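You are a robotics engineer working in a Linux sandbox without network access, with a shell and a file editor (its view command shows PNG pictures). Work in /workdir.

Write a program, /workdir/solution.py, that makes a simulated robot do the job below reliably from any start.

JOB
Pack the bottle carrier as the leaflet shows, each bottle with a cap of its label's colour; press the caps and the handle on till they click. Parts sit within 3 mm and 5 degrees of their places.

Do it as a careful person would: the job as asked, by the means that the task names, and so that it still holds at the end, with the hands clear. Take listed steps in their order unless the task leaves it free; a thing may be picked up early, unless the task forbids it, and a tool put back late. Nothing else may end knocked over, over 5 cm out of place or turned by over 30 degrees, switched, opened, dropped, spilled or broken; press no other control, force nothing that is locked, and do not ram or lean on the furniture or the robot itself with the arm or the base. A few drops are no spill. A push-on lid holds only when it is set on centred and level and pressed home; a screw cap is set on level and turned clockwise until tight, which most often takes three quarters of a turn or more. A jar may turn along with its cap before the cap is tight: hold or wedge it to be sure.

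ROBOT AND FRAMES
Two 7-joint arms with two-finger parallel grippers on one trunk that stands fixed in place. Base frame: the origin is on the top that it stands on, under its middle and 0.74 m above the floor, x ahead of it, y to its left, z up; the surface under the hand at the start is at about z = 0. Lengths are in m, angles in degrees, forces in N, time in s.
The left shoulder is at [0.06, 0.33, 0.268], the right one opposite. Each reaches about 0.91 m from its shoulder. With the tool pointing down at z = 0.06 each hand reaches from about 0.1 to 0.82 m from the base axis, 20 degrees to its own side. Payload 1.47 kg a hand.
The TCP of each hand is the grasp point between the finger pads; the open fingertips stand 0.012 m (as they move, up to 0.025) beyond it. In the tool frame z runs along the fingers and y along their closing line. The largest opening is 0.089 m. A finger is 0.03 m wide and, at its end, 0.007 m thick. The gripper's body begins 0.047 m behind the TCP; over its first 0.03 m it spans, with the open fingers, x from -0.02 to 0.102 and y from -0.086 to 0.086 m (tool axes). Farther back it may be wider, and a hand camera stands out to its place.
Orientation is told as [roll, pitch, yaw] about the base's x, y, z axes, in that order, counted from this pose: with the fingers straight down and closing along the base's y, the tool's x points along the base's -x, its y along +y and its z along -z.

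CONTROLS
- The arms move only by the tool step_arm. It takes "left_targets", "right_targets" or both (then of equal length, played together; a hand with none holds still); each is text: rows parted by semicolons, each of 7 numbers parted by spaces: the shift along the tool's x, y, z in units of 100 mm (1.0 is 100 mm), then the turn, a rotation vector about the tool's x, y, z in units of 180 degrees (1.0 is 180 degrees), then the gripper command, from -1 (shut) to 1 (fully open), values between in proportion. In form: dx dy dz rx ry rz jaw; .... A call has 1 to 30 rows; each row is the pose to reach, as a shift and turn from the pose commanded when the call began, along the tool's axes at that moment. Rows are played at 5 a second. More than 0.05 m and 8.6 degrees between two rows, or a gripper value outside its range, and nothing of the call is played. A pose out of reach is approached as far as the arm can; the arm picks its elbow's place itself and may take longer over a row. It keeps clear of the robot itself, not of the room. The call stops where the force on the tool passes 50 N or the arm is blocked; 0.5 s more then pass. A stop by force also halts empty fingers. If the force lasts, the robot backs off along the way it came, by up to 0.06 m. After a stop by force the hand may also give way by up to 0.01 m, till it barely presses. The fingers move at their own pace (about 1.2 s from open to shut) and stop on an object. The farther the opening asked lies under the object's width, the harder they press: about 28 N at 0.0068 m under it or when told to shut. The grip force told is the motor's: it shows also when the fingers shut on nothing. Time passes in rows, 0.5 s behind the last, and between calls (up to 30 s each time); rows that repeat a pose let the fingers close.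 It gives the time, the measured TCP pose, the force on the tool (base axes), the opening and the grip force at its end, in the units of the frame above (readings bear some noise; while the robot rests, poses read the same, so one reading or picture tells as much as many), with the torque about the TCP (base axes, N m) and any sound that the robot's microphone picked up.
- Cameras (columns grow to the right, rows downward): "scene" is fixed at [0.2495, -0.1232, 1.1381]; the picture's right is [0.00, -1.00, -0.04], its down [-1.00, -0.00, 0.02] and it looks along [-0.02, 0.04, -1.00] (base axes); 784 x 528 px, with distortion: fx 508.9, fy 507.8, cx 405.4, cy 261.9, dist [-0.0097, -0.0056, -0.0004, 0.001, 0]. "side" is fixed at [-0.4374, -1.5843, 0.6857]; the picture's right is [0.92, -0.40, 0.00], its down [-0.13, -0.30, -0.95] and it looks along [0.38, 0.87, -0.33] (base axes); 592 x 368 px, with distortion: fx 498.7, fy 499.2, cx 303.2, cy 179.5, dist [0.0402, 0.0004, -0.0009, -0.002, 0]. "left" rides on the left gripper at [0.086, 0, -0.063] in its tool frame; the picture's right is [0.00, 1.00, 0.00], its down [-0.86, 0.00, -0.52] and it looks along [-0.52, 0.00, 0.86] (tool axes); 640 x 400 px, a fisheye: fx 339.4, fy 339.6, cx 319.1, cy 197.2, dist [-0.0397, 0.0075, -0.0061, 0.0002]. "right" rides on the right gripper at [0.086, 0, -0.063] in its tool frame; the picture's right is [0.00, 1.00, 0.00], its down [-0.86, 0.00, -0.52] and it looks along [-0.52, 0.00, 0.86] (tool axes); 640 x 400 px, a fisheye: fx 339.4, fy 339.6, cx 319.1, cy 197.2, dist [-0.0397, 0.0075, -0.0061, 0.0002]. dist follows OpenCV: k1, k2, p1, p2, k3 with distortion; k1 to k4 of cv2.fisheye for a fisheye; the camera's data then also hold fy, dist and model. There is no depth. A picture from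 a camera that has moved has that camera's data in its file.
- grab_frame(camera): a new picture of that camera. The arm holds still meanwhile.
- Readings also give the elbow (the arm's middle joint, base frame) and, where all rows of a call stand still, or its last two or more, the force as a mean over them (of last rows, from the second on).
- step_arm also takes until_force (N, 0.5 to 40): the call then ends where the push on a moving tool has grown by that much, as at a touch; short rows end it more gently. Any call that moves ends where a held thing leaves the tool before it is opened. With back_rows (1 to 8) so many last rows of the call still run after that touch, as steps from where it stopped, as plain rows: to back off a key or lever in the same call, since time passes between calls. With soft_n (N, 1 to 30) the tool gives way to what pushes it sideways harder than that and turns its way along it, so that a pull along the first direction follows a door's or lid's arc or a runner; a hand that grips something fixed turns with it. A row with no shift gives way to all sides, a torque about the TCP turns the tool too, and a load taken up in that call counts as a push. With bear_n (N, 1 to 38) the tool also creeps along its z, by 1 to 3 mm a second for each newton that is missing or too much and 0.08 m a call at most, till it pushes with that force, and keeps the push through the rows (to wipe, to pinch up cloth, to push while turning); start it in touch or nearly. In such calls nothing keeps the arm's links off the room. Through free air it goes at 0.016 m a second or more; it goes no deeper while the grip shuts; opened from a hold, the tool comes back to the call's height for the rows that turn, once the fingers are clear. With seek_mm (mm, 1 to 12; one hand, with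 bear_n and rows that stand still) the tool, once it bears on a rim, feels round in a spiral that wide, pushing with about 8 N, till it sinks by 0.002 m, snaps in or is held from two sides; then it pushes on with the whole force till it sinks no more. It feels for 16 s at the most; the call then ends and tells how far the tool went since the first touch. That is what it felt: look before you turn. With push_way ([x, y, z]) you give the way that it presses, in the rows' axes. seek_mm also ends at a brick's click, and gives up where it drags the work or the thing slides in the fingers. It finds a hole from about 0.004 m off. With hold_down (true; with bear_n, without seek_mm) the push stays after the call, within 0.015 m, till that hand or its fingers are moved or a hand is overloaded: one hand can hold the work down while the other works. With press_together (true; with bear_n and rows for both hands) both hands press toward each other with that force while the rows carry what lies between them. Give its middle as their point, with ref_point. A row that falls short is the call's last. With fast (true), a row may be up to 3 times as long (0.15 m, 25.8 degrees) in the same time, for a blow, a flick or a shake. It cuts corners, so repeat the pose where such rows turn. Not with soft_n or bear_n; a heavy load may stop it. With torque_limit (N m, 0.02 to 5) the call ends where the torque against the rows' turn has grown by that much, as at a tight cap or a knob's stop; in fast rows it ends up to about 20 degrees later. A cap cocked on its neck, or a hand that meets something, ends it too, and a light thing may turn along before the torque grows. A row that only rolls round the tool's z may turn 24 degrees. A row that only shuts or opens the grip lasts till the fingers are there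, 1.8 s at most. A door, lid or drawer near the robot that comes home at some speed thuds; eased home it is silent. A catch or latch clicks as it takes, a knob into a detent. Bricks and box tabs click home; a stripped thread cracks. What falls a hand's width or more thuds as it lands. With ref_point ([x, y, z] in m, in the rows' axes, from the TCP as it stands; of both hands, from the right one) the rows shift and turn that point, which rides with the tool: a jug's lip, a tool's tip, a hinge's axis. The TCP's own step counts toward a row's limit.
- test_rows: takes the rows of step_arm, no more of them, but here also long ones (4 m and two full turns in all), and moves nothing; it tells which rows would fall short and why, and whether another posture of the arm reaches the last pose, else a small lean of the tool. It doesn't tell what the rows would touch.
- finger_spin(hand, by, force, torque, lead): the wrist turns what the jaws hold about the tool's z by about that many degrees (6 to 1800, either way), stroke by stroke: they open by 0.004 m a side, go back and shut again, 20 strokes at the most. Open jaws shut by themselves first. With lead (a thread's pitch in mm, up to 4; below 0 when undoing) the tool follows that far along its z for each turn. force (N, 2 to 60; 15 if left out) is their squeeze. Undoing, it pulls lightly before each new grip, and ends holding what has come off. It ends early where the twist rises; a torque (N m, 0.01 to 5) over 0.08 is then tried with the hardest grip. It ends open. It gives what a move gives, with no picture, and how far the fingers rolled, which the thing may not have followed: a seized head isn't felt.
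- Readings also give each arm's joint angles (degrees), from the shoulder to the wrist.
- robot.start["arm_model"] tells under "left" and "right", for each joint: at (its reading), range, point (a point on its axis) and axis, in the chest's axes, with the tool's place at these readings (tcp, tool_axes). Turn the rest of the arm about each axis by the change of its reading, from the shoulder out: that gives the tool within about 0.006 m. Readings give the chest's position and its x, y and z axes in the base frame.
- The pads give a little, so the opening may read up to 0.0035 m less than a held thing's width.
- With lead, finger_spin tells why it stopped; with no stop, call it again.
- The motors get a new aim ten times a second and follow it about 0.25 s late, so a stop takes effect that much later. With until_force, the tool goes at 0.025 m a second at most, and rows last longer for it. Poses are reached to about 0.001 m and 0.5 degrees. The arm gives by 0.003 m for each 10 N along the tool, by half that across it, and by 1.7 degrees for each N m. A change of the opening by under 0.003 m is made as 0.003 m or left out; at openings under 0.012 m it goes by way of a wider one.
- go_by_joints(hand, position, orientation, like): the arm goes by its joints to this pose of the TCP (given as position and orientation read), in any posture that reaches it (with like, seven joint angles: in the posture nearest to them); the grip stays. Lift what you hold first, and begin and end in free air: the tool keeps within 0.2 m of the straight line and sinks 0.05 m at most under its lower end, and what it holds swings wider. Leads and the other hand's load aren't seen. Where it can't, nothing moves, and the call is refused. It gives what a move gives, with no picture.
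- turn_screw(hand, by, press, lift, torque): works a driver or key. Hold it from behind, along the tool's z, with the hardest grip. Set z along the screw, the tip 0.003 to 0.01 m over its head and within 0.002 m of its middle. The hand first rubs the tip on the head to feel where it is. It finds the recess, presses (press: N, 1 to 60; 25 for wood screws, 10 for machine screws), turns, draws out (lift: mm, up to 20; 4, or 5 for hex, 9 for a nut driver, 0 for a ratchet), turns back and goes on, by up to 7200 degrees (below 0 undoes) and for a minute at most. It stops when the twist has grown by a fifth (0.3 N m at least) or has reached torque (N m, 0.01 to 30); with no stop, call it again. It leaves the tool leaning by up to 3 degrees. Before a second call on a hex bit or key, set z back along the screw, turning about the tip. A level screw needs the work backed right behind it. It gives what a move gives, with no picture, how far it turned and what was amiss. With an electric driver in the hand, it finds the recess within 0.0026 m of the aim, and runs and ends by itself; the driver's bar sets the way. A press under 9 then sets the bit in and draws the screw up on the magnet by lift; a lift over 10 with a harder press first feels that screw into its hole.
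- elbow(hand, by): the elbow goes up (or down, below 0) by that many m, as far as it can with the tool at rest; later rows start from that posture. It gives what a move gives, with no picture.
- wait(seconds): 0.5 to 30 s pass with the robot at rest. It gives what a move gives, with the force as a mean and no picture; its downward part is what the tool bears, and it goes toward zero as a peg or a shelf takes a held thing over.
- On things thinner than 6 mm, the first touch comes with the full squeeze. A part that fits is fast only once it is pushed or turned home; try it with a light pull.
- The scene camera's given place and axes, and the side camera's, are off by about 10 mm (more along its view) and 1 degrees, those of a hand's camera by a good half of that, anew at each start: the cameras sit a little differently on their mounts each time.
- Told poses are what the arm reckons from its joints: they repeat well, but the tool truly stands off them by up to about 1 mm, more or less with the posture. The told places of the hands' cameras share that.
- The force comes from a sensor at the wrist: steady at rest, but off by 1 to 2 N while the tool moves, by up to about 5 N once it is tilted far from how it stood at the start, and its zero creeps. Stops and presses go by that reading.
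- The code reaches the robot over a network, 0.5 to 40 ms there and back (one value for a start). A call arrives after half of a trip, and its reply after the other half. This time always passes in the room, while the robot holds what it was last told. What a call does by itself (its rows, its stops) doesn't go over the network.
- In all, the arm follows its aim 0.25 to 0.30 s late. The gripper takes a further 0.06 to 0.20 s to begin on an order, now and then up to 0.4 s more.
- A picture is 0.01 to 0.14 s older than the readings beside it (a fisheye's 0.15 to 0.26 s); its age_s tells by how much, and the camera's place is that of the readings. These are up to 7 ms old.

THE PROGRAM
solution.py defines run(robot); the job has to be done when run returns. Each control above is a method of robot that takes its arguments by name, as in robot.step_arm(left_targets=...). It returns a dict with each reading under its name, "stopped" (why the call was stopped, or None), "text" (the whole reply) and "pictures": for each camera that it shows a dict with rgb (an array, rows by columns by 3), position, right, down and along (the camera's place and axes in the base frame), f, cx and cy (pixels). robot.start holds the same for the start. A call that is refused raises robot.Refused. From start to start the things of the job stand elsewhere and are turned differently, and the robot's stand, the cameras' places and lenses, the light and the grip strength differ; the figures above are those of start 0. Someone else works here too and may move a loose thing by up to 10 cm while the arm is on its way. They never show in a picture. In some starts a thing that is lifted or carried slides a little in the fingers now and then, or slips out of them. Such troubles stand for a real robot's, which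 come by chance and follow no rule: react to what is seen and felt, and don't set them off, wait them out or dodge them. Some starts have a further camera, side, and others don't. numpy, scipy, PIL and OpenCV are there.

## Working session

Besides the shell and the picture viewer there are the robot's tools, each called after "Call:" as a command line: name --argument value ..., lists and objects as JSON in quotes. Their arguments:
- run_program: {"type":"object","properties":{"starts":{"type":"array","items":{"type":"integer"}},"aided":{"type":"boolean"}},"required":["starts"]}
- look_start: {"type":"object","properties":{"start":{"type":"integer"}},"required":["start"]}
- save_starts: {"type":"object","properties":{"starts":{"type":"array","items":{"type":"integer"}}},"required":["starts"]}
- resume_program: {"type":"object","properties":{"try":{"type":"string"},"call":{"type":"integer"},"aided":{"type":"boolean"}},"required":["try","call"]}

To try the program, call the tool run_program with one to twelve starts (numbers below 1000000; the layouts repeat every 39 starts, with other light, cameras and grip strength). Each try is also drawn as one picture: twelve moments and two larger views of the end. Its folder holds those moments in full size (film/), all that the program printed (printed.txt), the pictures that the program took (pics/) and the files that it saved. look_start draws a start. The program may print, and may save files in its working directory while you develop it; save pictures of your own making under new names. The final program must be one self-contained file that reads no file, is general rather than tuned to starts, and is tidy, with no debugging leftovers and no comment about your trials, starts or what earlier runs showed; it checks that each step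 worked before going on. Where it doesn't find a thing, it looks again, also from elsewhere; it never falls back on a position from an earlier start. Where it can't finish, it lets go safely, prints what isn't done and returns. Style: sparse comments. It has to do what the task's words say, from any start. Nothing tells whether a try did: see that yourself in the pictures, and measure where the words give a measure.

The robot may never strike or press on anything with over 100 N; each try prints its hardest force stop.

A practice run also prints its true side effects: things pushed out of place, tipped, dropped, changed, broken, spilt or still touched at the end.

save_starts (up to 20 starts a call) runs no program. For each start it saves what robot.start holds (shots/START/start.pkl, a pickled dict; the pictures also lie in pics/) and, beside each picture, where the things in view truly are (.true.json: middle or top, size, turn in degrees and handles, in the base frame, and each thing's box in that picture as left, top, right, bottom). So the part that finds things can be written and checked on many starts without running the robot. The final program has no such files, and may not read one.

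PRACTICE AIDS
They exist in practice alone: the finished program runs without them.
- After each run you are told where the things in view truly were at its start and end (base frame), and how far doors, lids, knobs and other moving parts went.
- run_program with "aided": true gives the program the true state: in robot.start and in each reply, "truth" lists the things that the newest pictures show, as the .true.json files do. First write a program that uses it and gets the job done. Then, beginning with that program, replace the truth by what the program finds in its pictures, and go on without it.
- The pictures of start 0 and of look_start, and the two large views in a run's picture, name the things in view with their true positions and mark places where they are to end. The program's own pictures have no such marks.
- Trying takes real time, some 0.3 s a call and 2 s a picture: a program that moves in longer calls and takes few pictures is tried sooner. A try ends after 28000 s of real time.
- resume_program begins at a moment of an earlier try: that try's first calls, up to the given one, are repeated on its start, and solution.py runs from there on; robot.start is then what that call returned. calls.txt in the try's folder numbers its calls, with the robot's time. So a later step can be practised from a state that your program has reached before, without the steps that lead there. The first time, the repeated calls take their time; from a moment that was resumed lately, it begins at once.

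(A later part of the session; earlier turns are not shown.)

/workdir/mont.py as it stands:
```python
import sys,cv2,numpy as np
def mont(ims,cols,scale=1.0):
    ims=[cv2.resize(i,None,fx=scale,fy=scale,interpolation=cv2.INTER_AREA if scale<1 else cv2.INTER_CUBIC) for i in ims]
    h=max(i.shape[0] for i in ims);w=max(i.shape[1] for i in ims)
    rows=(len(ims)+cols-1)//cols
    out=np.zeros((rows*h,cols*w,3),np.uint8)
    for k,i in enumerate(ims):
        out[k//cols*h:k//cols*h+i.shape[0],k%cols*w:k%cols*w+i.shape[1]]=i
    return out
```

View /workdir/v/m0.png

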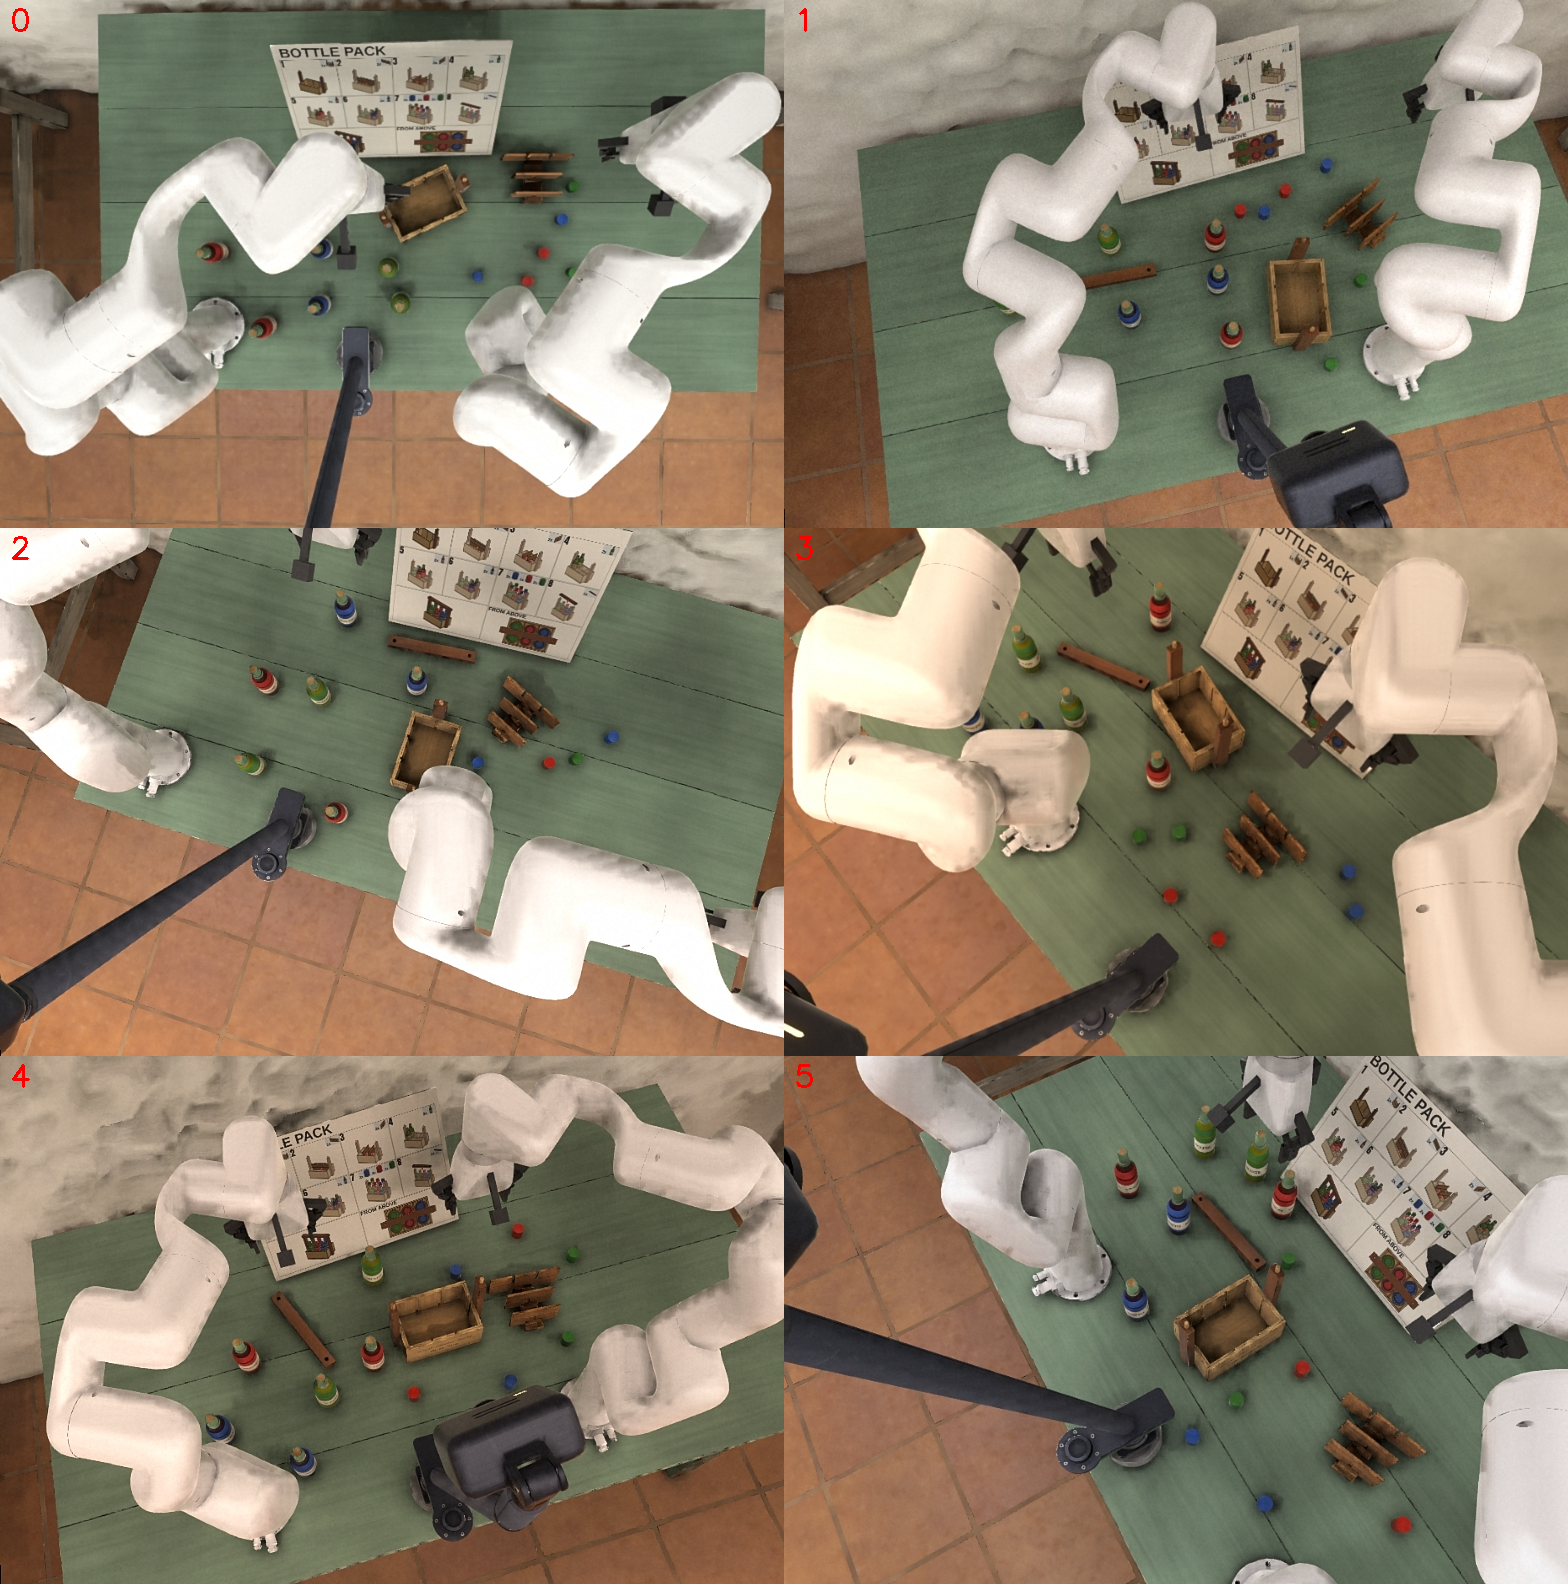

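View /workdir/v/m6.png

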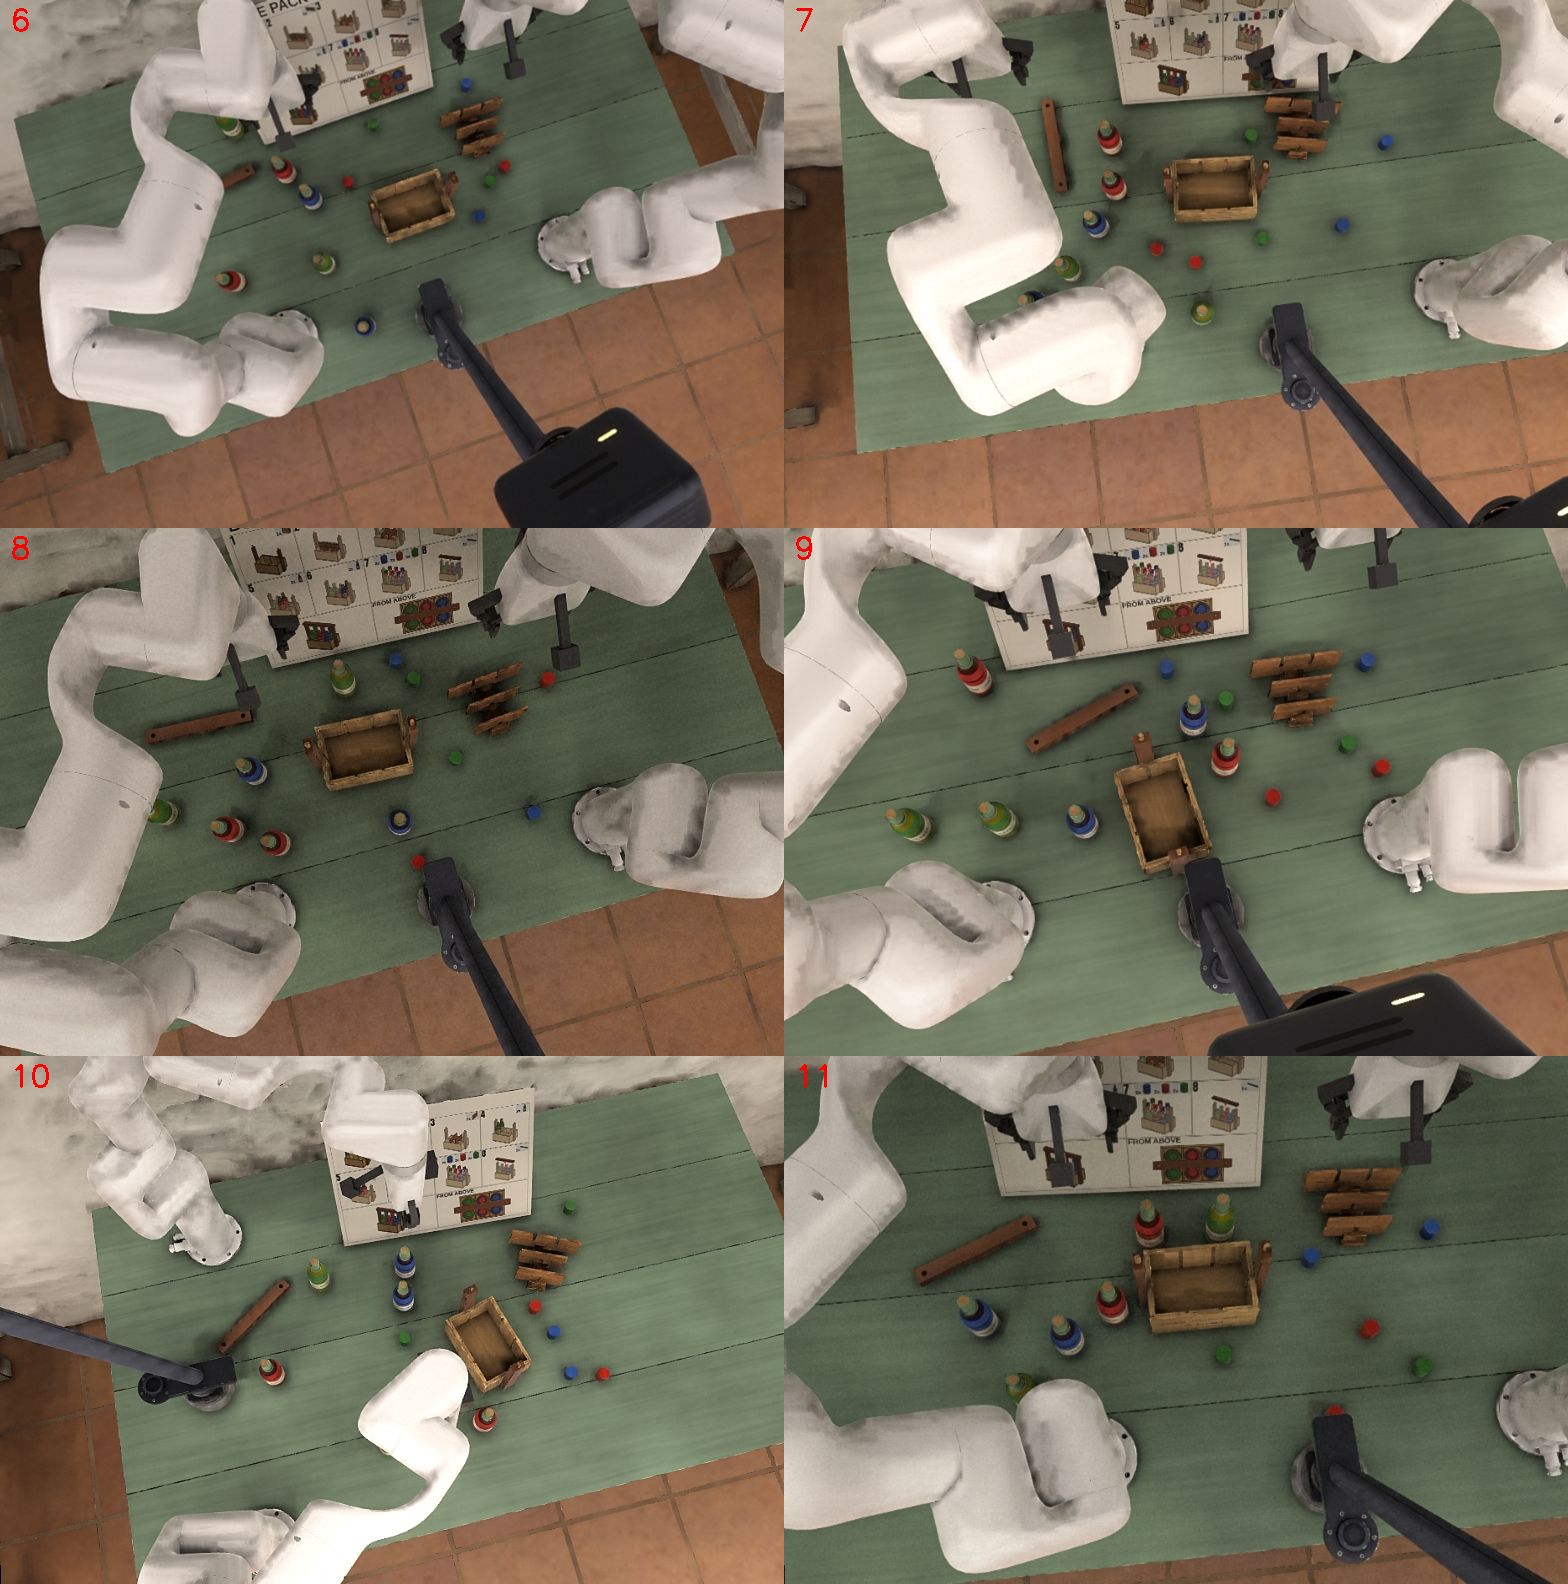

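View /workdir/v/m12.png

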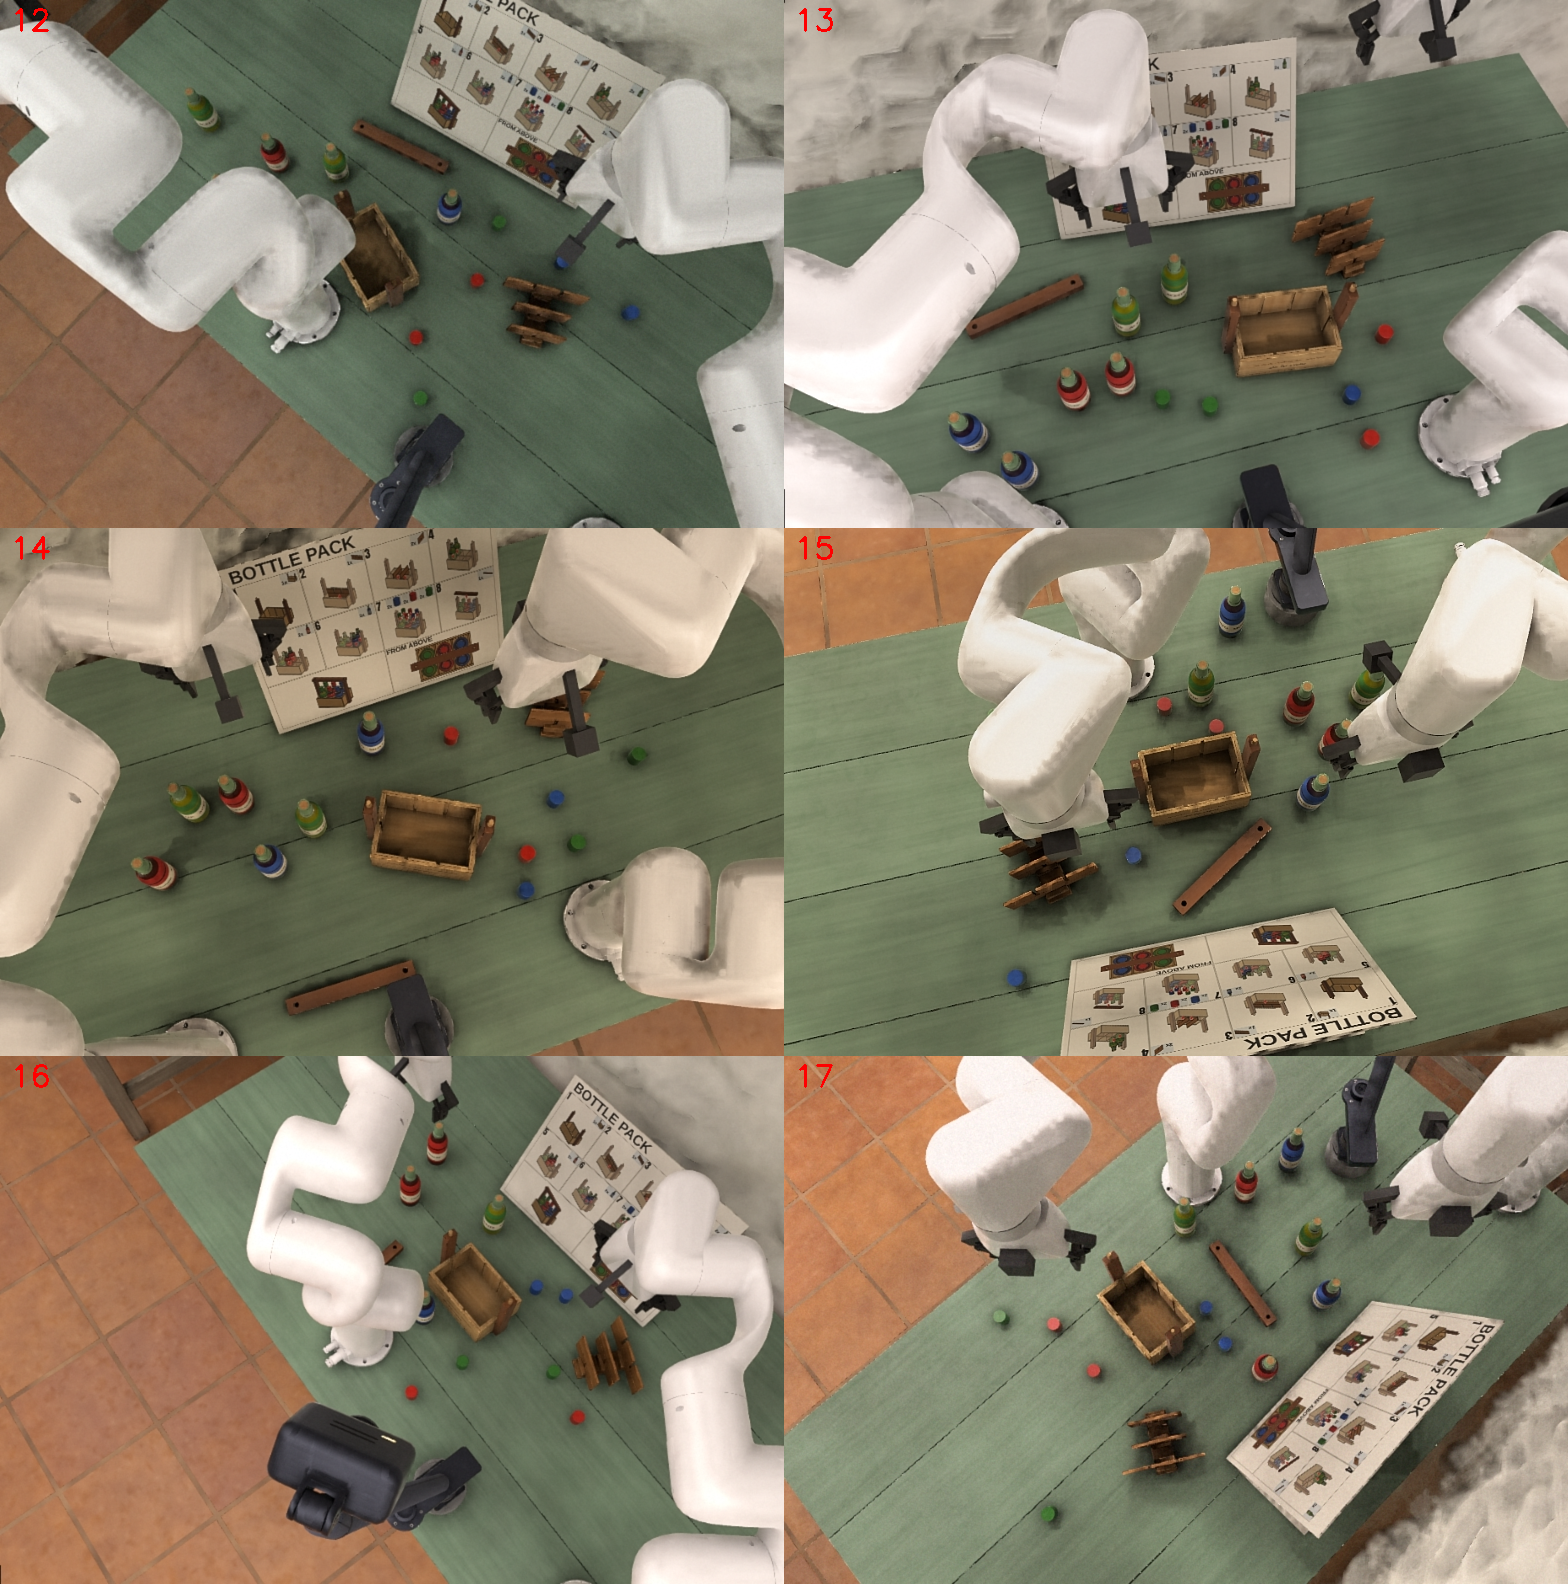

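```bash
cd /workdir; python3 -c "
from mont import *
i=cv2.imread('shots/0/pics/000_scene.png')[30:170,260:520]
j=cv2.imread('shots/0/pics/000_left.png')[140:400,110:470][::-1,::-1]
cv2.imwrite('v/a.png',mont([cv2.resize(i,None,fx=5,fy=5,interpolation=cv2.INTER_CUBIC),cv2.resize(j,None,fx=3.5,fy=3.5,interpolation=cv2.INTER_CUBIC)],1))
"
```

```text
(no output)
```

View /workdir/v/a.png

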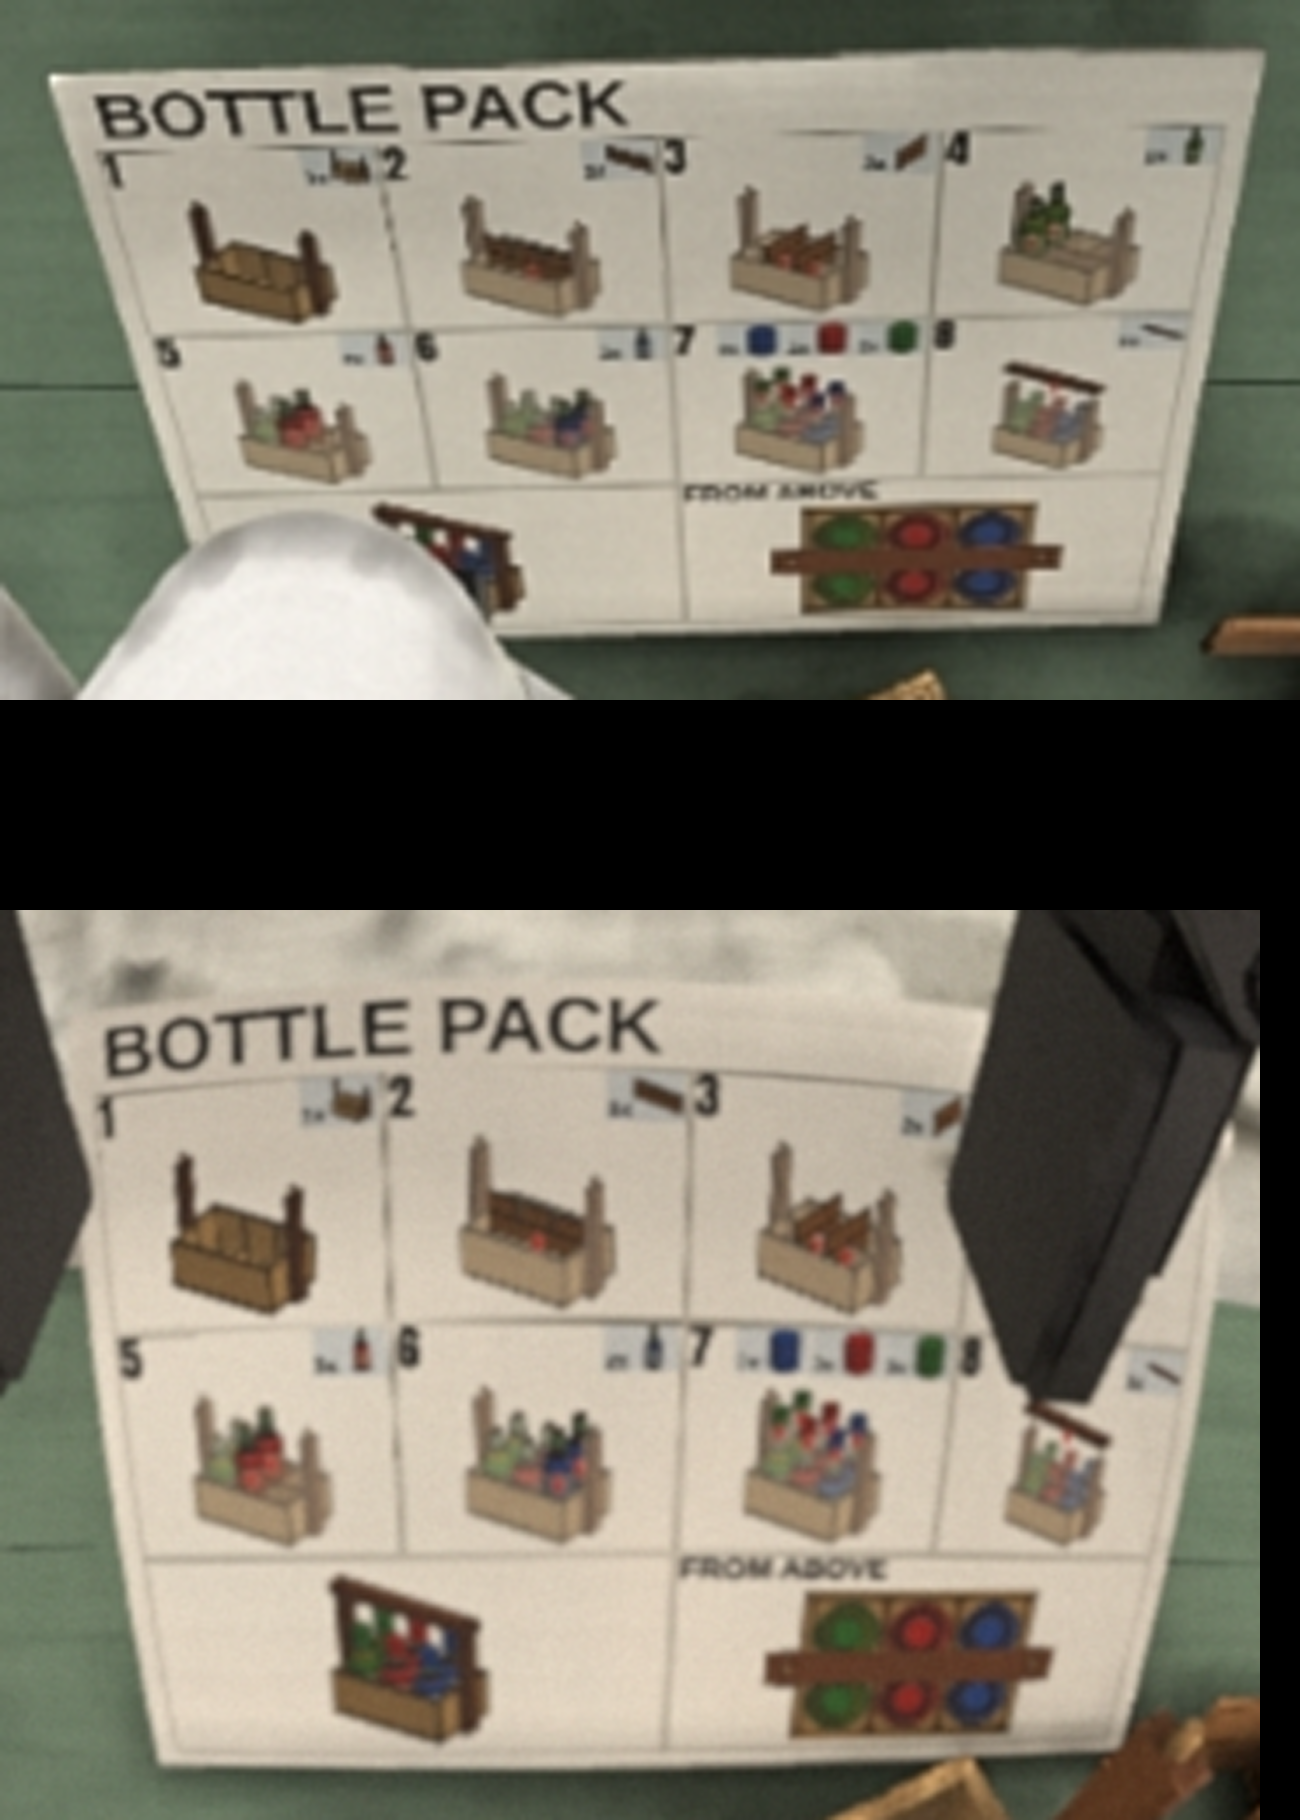

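```bash
cd /workdir; cat > cam.py <<'E'
import numpy as np,cv2
def project(c,P):
    P=np.asarray(P,float); d=P-np.asarray(c['position'])
    x=d@np.asarray(c['right']);y=d@np.asarray(c['down']);z=d@np.asarray(c['along'])
    k=np.asarray(c['dist'])
    if c['model']=='fisheye':
        r=np.hypot(x,y)+1e-12;t=np.arctan2(r,z);t2=t*t
        td=t*(1+t2*(k[0]+t2*(k[1]+t2*(k[2]+t2*k[3]))))
        u=x/r*td;v=y/r*td
    else:
        x=x/z;y=y/z;r2=x*x+y*y;s=1+r2*(k[0]+r2*(k[1]+r2*k[4]))
        u=x*s+2*k[2]*x*y+k[3]*(r2+2*x*x);v=y*s+k[2]*(r2+2*y*y)+2*k[3]*x*y
    return np.stack([c['f']*u+c['cx'],c['fy']*v+c['cy']],-1)
def ortho(c,img,x0,x1,y0,y1,res,z=0):
    X,Y=np.meshgrid(np.arange(x1,x0,-res),np.arange(y1,y0,-res),indexing='ij')
    uv=project(c,np.stack([X,Y,np.full_like(X,z)],-1)).astype(np.float32)
    return cv2.remap(img,uv[...,0],uv[...,1],cv2.INTER_CUBIC)
E
python3 -c "
from mont import *
from cam import *
import pickle
ims=[]
for s in range(18,39):
    c=pickle.load(open(f'shots/{s}/start.pkl','rb'))['pictures']['scene']
    i=ortho(c,c['rgb'][...,::-1].copy(),-0.1,0.85,-0.8,0.8,0.003,0.02); cv2.putText(i,str(s),(10,30),0,1,(0,0,255),2); ims.append(i)
cv2.imwrite('v/a.png',mont(ims,3))
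"
```

```text
(no output)
```

View /workdir/v/a.png

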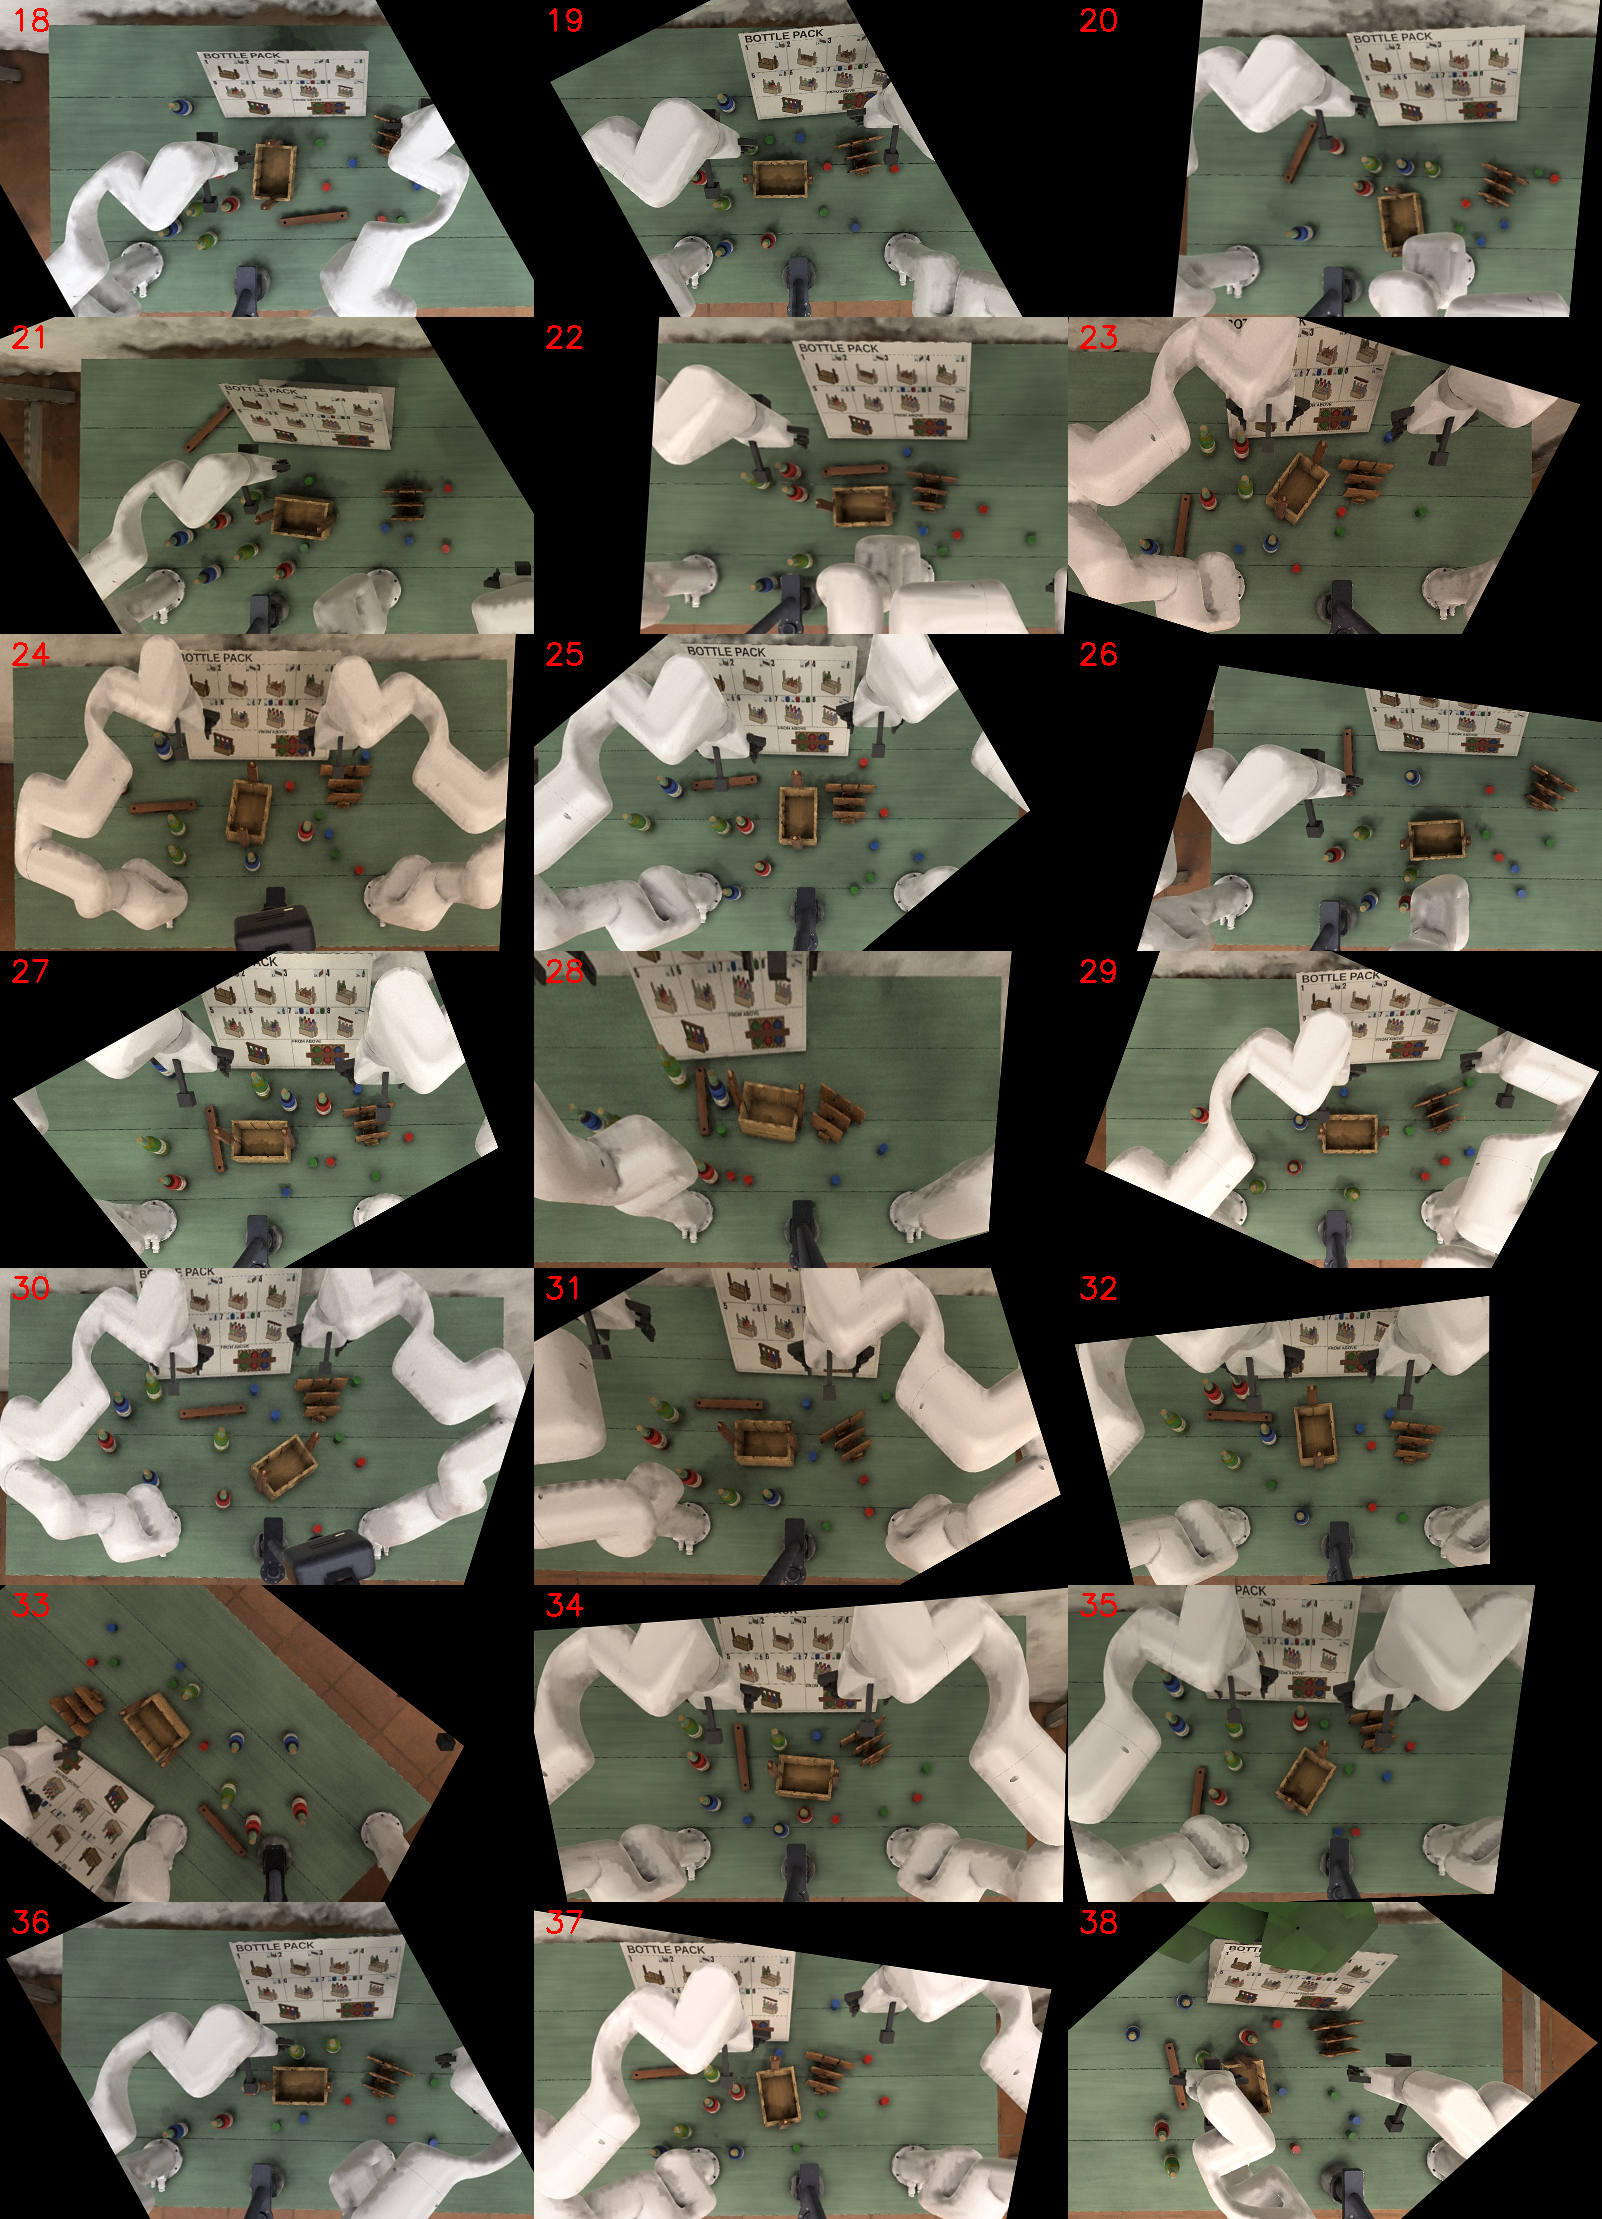

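```bash
cd /workdir; cat > exbase.py <<'E'
import numpy as np, cv2, pickle, time
from scipy.spatial.transform import Rotation as Rot
R0=np.diag([-1.,1,-1])
def ori2R(o): return Rot.from_euler('xyz',o,degrees=True).as_matrix()@R0
def R2ori(R): return Rot.from_matrix(R@R0.T).as_euler('xyz',degrees=True)
def Rz(a): return Rot.from_euler('z',a,degrees=True).as_matrix()
def Ry(a): return Rot.from_euler('y',a,degrees=True).as_matrix()
def Rx(a): return Rot.from_euler('x',a,degrees=True).as_matrix()
class X:
    def __init__(s,robot):
        s.r=robot; s.last=robot.start; s.jaw={'left':1.,'right':1.}; s.log=[('start',None,robot.start)]
    def call(s,name,**k):
        t=time.time()
        try: r=getattr(s.r,name)(**k)
        except s.r.Refused as e:
            print('REFUSED',name,e); return None
        s.log.append((name,k,r))
        if 'left_position' in r: s.last=r
        return r
    def pose(s,h): return np.array(s.last[h+'_position']),ori2R(s.last[h+'_orientation'])
    def rows(s,h,p,R,jaw,step=0.04,ang=8,hold=0):
        p0,Ra=s.pose(h); d=Ra.T@(np.array(p)-p0); w=Rot.from_matrix(Ra.T@R).as_rotvec()
        n=int(max(1,np.ceil(np.linalg.norm(d)/step),np.ceil(np.degrees(np.linalg.norm(w))/ang)))
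        out=[list(d*10*i/n)+list(w/np.pi*i/n)+[jaw] for i in range(1,n+1)]
        return out+[out[-1]]*hold
    def move(s,h,p,R,jaw=None,step=0.04,hold=0,**k):
        if jaw is not None: s.jaw[h]=jaw
        while True:
            rows=s.rows(h,p,R,s.jaw[h],step,hold=hold)
            r=s.call('step_arm',**{h+'_targets':'; '.join(' '.join('%.5f'%v for v in q) for q in rows[:30])},**k)
            if len(rows)<=30 or r is None or r['stopped']: return r
    def save(s): pickle.dump(s.log,open('log.pkl','wb'))
E
cat > ex1.py <<'E'
def run(robot):
    x=X(robot)
    print([a for a in dir(robot) if not a.startswith('_')])
    print(robot.start.keys())
    r=x.call('grab_frame',camera='left'); print(r['text'],r.keys())
    r=x.move('left',[0.3,0.35,0.35],R0); print(r['text'],r.keys(),r['pictures'].keys())
    def look(h,target,dist,az,el):
        # camera at dist from target, optical axis through it
        R=Rz(az)@R0@Ry(-(90-el)+31.2)
        al=R@np.array([-0.518,0,0.855])
        cam=np.array(target)-al*dist
        p=cam-R@np.array([0.086,0,-0.063])
        r=x.move(h,p,R,hold=2)
        print('look',np.round(p,3),np.round(R2ori(R),1),r['stopped'],r[h+'_position'],r[h+'_orientation'],r[h+'_joint angles'],r['time'])
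        if h not in r['pictures']: x.call('grab_frame',camera=h)
    C=[0.279,-0.111,0.06]
    x.move('right',[0.35,-0.25,0.33],R0)
    look('right',C,0.26,0,90)
    look('right',C,0.26,0,59)
    look('right',C,0.28,45,59)
    look('right',C,0.28,83,59)
    look('right',C,0.26,83,90)
    look('right',C,0.19,-7,80)
    look('right',C,0.26,-7,80)
    D=[0.42,-0.266,0.04]
    look('right',D,0.26,7,59)
    look('right',D,0.19,7,59)
    look('right',D,0.19,7,90)
    look('right',D,0.22,50,70)
    x.move('right',[0.35,-0.45,0.33],R0)
    x.call('grab_frame',camera='scene')
    x.save()
E
cat exbase.py ex1.py > solution.py; python3 - <<'E'
import sys; sys.path.insert(0,'/workdir')
from exbase import *
for el in (90,59,45):
    R=Rz(0)@R0@Ry(-(90-el)+31.2); print(el,R@np.array([-0.518,0,0.855]))
    R=Rz(0)@R0@Ry((90-el)-31.2); print(el,R@np.array([-0.518,0,0.855]))
E
cat shots/13/pics/000_scene.true.json | python3 -c "
import json,sys
for t in json.load(sys.stdin)['things']: print(t['name'],t['centre'],t['yaw'])"
```

```text
90 [ 1.65593749e-04  0.00000000e+00 -9.99674433e-01]
90 [ 0.88599178  0.         -0.46299845]
59 [ 0.51501234  0.         -0.85680295]
59 [ 0.52098135  0.         -0.85318663]
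45 [ 0.70699366  0.         -0.70675948]
45 [ 0.29910145  0.         -0.95388014]
wooden bottle carrier [0.279, -0.111, 0.089] -97.0
long divider [0.456, -0.262, 0.038] -83.0
short divider [0.377, -0.272, 0.038] -83.0
short divider [0.416, -0.267, 0.038] -83.0
oil bottle [0.402, 0.033, 0.063] 147.0
oil bottle [0.365, 0.121, 0.063] -161.0
vinegar bottle [0.262, 0.224, 0.063] -3.0
vinegar bottle [0.267, 0.151, 0.063] -83.0
must bottle [0.165, 0.319, 0.063] -21.0
must bottle [0.236, 0.382, 0.063] -105.0
green bottle cap [0.196, 0.029, 0.014] -19.0
green bottle cap [0.225, 0.096, 0.014] -103.0
red bottle cap [0.088, -0.191, 0.014] -109.0
red bottle cap [0.242, -0.277, 0.014] -89.0
blue bottle cap [0.217, -0.44, 0.014] 51.0
blue bottle cap [0.159, -0.189, 0.014] 106.0
```

Call:
run_program --starts '[13]' --aided true

```text
start 13: the program ran to its end; ended at 28 s after 27 calls; force stops 0; side effects: none; picture: runs/003_start13/film.png
truly, at the start (base frame, m): wooden bottle carrier middle [0.279, -0.111, 0.089], turned -97.0 degrees; long divider middle [0.456, -0.262, 0.038], turned -83.0 degrees; short divider middle [0.377, -0.272, 0.038], turned -83.0 degrees; short divider middle [0.416, -0.267, 0.038], turned -83.0 degrees; oil bottle middle [0.402, 0.033, 0.063], turned 147.0 degrees; oil bottle middle [0.365, 0.121, 0.063], turned -161.0 degrees; vinegar bottle middle [0.262, 0.224, 0.063], turned -3.0 degrees; vinegar bottle middle [0.267, 0.151, 0.063], turned -83.0 degrees; must bottle middle [0.165, 0.319, 0.063], turned -21.0 degrees; must bottle middle [0.236, 0.382, 0.063], turned -105.0 degrees; green bottle cap middle [0.196, 0.029, 0.014], turned -19.0 degrees; green bottle cap middle [0.225, 0.096, 0.014], turned -103.0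 degrees; red bottle cap middle [0.088, -0.191, 0.014], turned -109.0 degrees; red bottle cap middle [0.242, -0.277, 0.014], turned -89.0 degrees; blue bottle cap middle [0.217, -0.44, 0.014], turned 51.0 degrees; blue bottle cap middle [0.159, -0.189, 0.014], turned 106.0 degrees
truly, at the end (base frame, m): wooden bottle carrier middle [0.279, -0.111, 0.089], turned -97.0 degrees; long divider middle [0.456, -0.262, 0.038], turned -83.0 degrees; short divider middle [0.377, -0.272, 0.038], turned -83.0 degrees; short divider middle [0.416, -0.267, 0.038], turned -83.0 degrees; oil bottle middle [0.402, 0.033, 0.063], turned 147.0 degrees; oil bottle middle [0.365, 0.121, 0.063], turned -161.0 degrees; vinegar bottle middle [0.262, 0.224, 0.063], turned -3.0 degrees; vinegar bottle middle [0.267, 0.151, 0.063], turned -83.0 degrees; must bottle middle [0.165, 0.319, 0.063], turned -21.0 degrees; must bottle middle [0.236, 0.382, 0.063], turned -105.0 degrees; green bottle cap middle [0.196, 0.029, 0.014], turned -19.0 degrees; green bottle cap middle [0.225, 0.096, 0.014], turned -103.0 degrees; red bottle cap middle [0.088, -0.191, 0.014], turned -109.0 degrees; red bottle cap middle [0.242, -0.277, 0.014], turned -89.0 degrees; blue bottle cap middle [0.217, -0.44, 0.014], turned 51.0 degrees; blue bottle cap middle [0.159, -0.189, 0.014], turned 106.0 degrees
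.0, 0.0]
right_wrist_force: [0.1, 0.0, -0.1]
right_wrist_torque: [0.0, 0.02, 0.0]
right_finger_gap: 0.0887
right_finger_force: 0.1
right_joint angles: [-64.0, 59.8, 112.8, 92.0, -57.1, 108.5, -140.3]
right_elbow: [0.2101, -0.5269, 0.4328]
left joints allow a turn about the tool's z of: [90.0, -360.0]
chest position: [-0.0001, -0.0001, 0.2679]
chest axes: [[1.0, 0.0001, 0.0], [-0.0001, 1.0, 0.0], [0.0, 0.0, 1.0]] dict_keys(['stopped', 'text', 'time', 'left_position', 'left_orientation', 'left_wrist_force', 'left_wrist_torque', 'left_finger_gap', 'left_finger_force', 'left_joint angles', 'left_elbow', 'right_position', 'right_orientation', 'right_wrist_force', 'right_wrist_torque', 'right_finger_gap', 'right_finger_force', 'right_joint angles', 'right_elbow', "left joints allow a turn about the tool's z of", 'chest position', 'chest axes', 'truth', 'pictures']) dict_keys([])
look [ 0.32  -0.111  0.221] [ 0.  31.2  0. ] None [0.3196, -0.1111, 0.2218] [-0.2, 31.4, 0.1] [-51.2, 57.6, 103.2, 119.5, -26.2, 95.5, -109.7] 6.1
look [ 0.231 -0.111  0.219] [0.  0.2 0. ] None [0.2312, -0.1104, 0.2192] [0.2, 0.0, -0.1] [-69.3, 59.0, 134.8, 149.1, -37.9, 82.2, -90.8] 7.9
look [ 0.238 -0.152  0.237] [-0.   0.2 45. ] None [0.2378, -0.1528, 0.2366] [0.1, 0.6, 44.9] [-65.2, 74.4, 135.3, 148.3, -42.6, 97.8, -131.9] 10.1
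look [ 0.272 -0.169  0.237] [ 0.   0.2 83. ] None [0.2712, -0.1687, 0.2372] [-0.5, -0.2, 83.0] [-60.1, 84.2, 132.8, 145.4, -50.4, 107.4, -169.2] 12.1
look [ 0.284 -0.07   0.221] [ 0.  31.2 83. ] None [0.2842, -0.07, 0.2214] [0.2, 31.4, 83.2] [-18.9, 55.1, 102.8, 113.6, -44.7, 116.7, -163.8] 13.9
look [ 0.303 -0.114  0.157] [-0.  21.2 -7. ] None [0.3029, -0.1143, 0.1568] [0.0, 21.2, -6.9] [-60.8, 56.4, 104.4, 136.7, -35.3, 78.5, -102.4] 17.3
look [ 0.291 -0.112  0.226] [-0.  21.2 -7. ] None [0.2909, -0.1121, 0.2264] [0.0, 21.2, -6.9] [-62.5, 56.4, 114.8, 131.8, -28.5, 87.2, -100.2] 18.7
look [ 0.372 -0.272  0.199] [0.  0.2 7. ] None [0.3716, -0.2732, 0.1984] [0.2, 0.4, 6.9] [-88.9, 72.9, 121.0, 142.9, -54.8, 93.6, -126.9] 20.8
look [ 0.408 -0.267  0.139] [0.  0.2 7. ] None [0.4084, -0.2669, 0.1397] [-0.1, 0.2, 6.9] [-83.7, 71.4, 108.1, 141.8, -64.5, 86.3, -126.8] 22.2
look [ 0.461 -0.261  0.131] [ 0.  31.2  7. ] None [0.4608, -0.2614, 0.1314] [-0.2, 31.1, 6.8] [-52.7, 66.1, 87.8, 103.0, -46.4, 106.1, -136.8] 24.0
look [ 0.418 -0.268  0.168] [-0.  11.2 50. ] None [0.4181, -0.2684, 0.1685] [-0.1, 11.1, 49.7] [-70.7, 71.1, 109.2, 129.7, -60.9, 102.7, -166.8] 26.2
```

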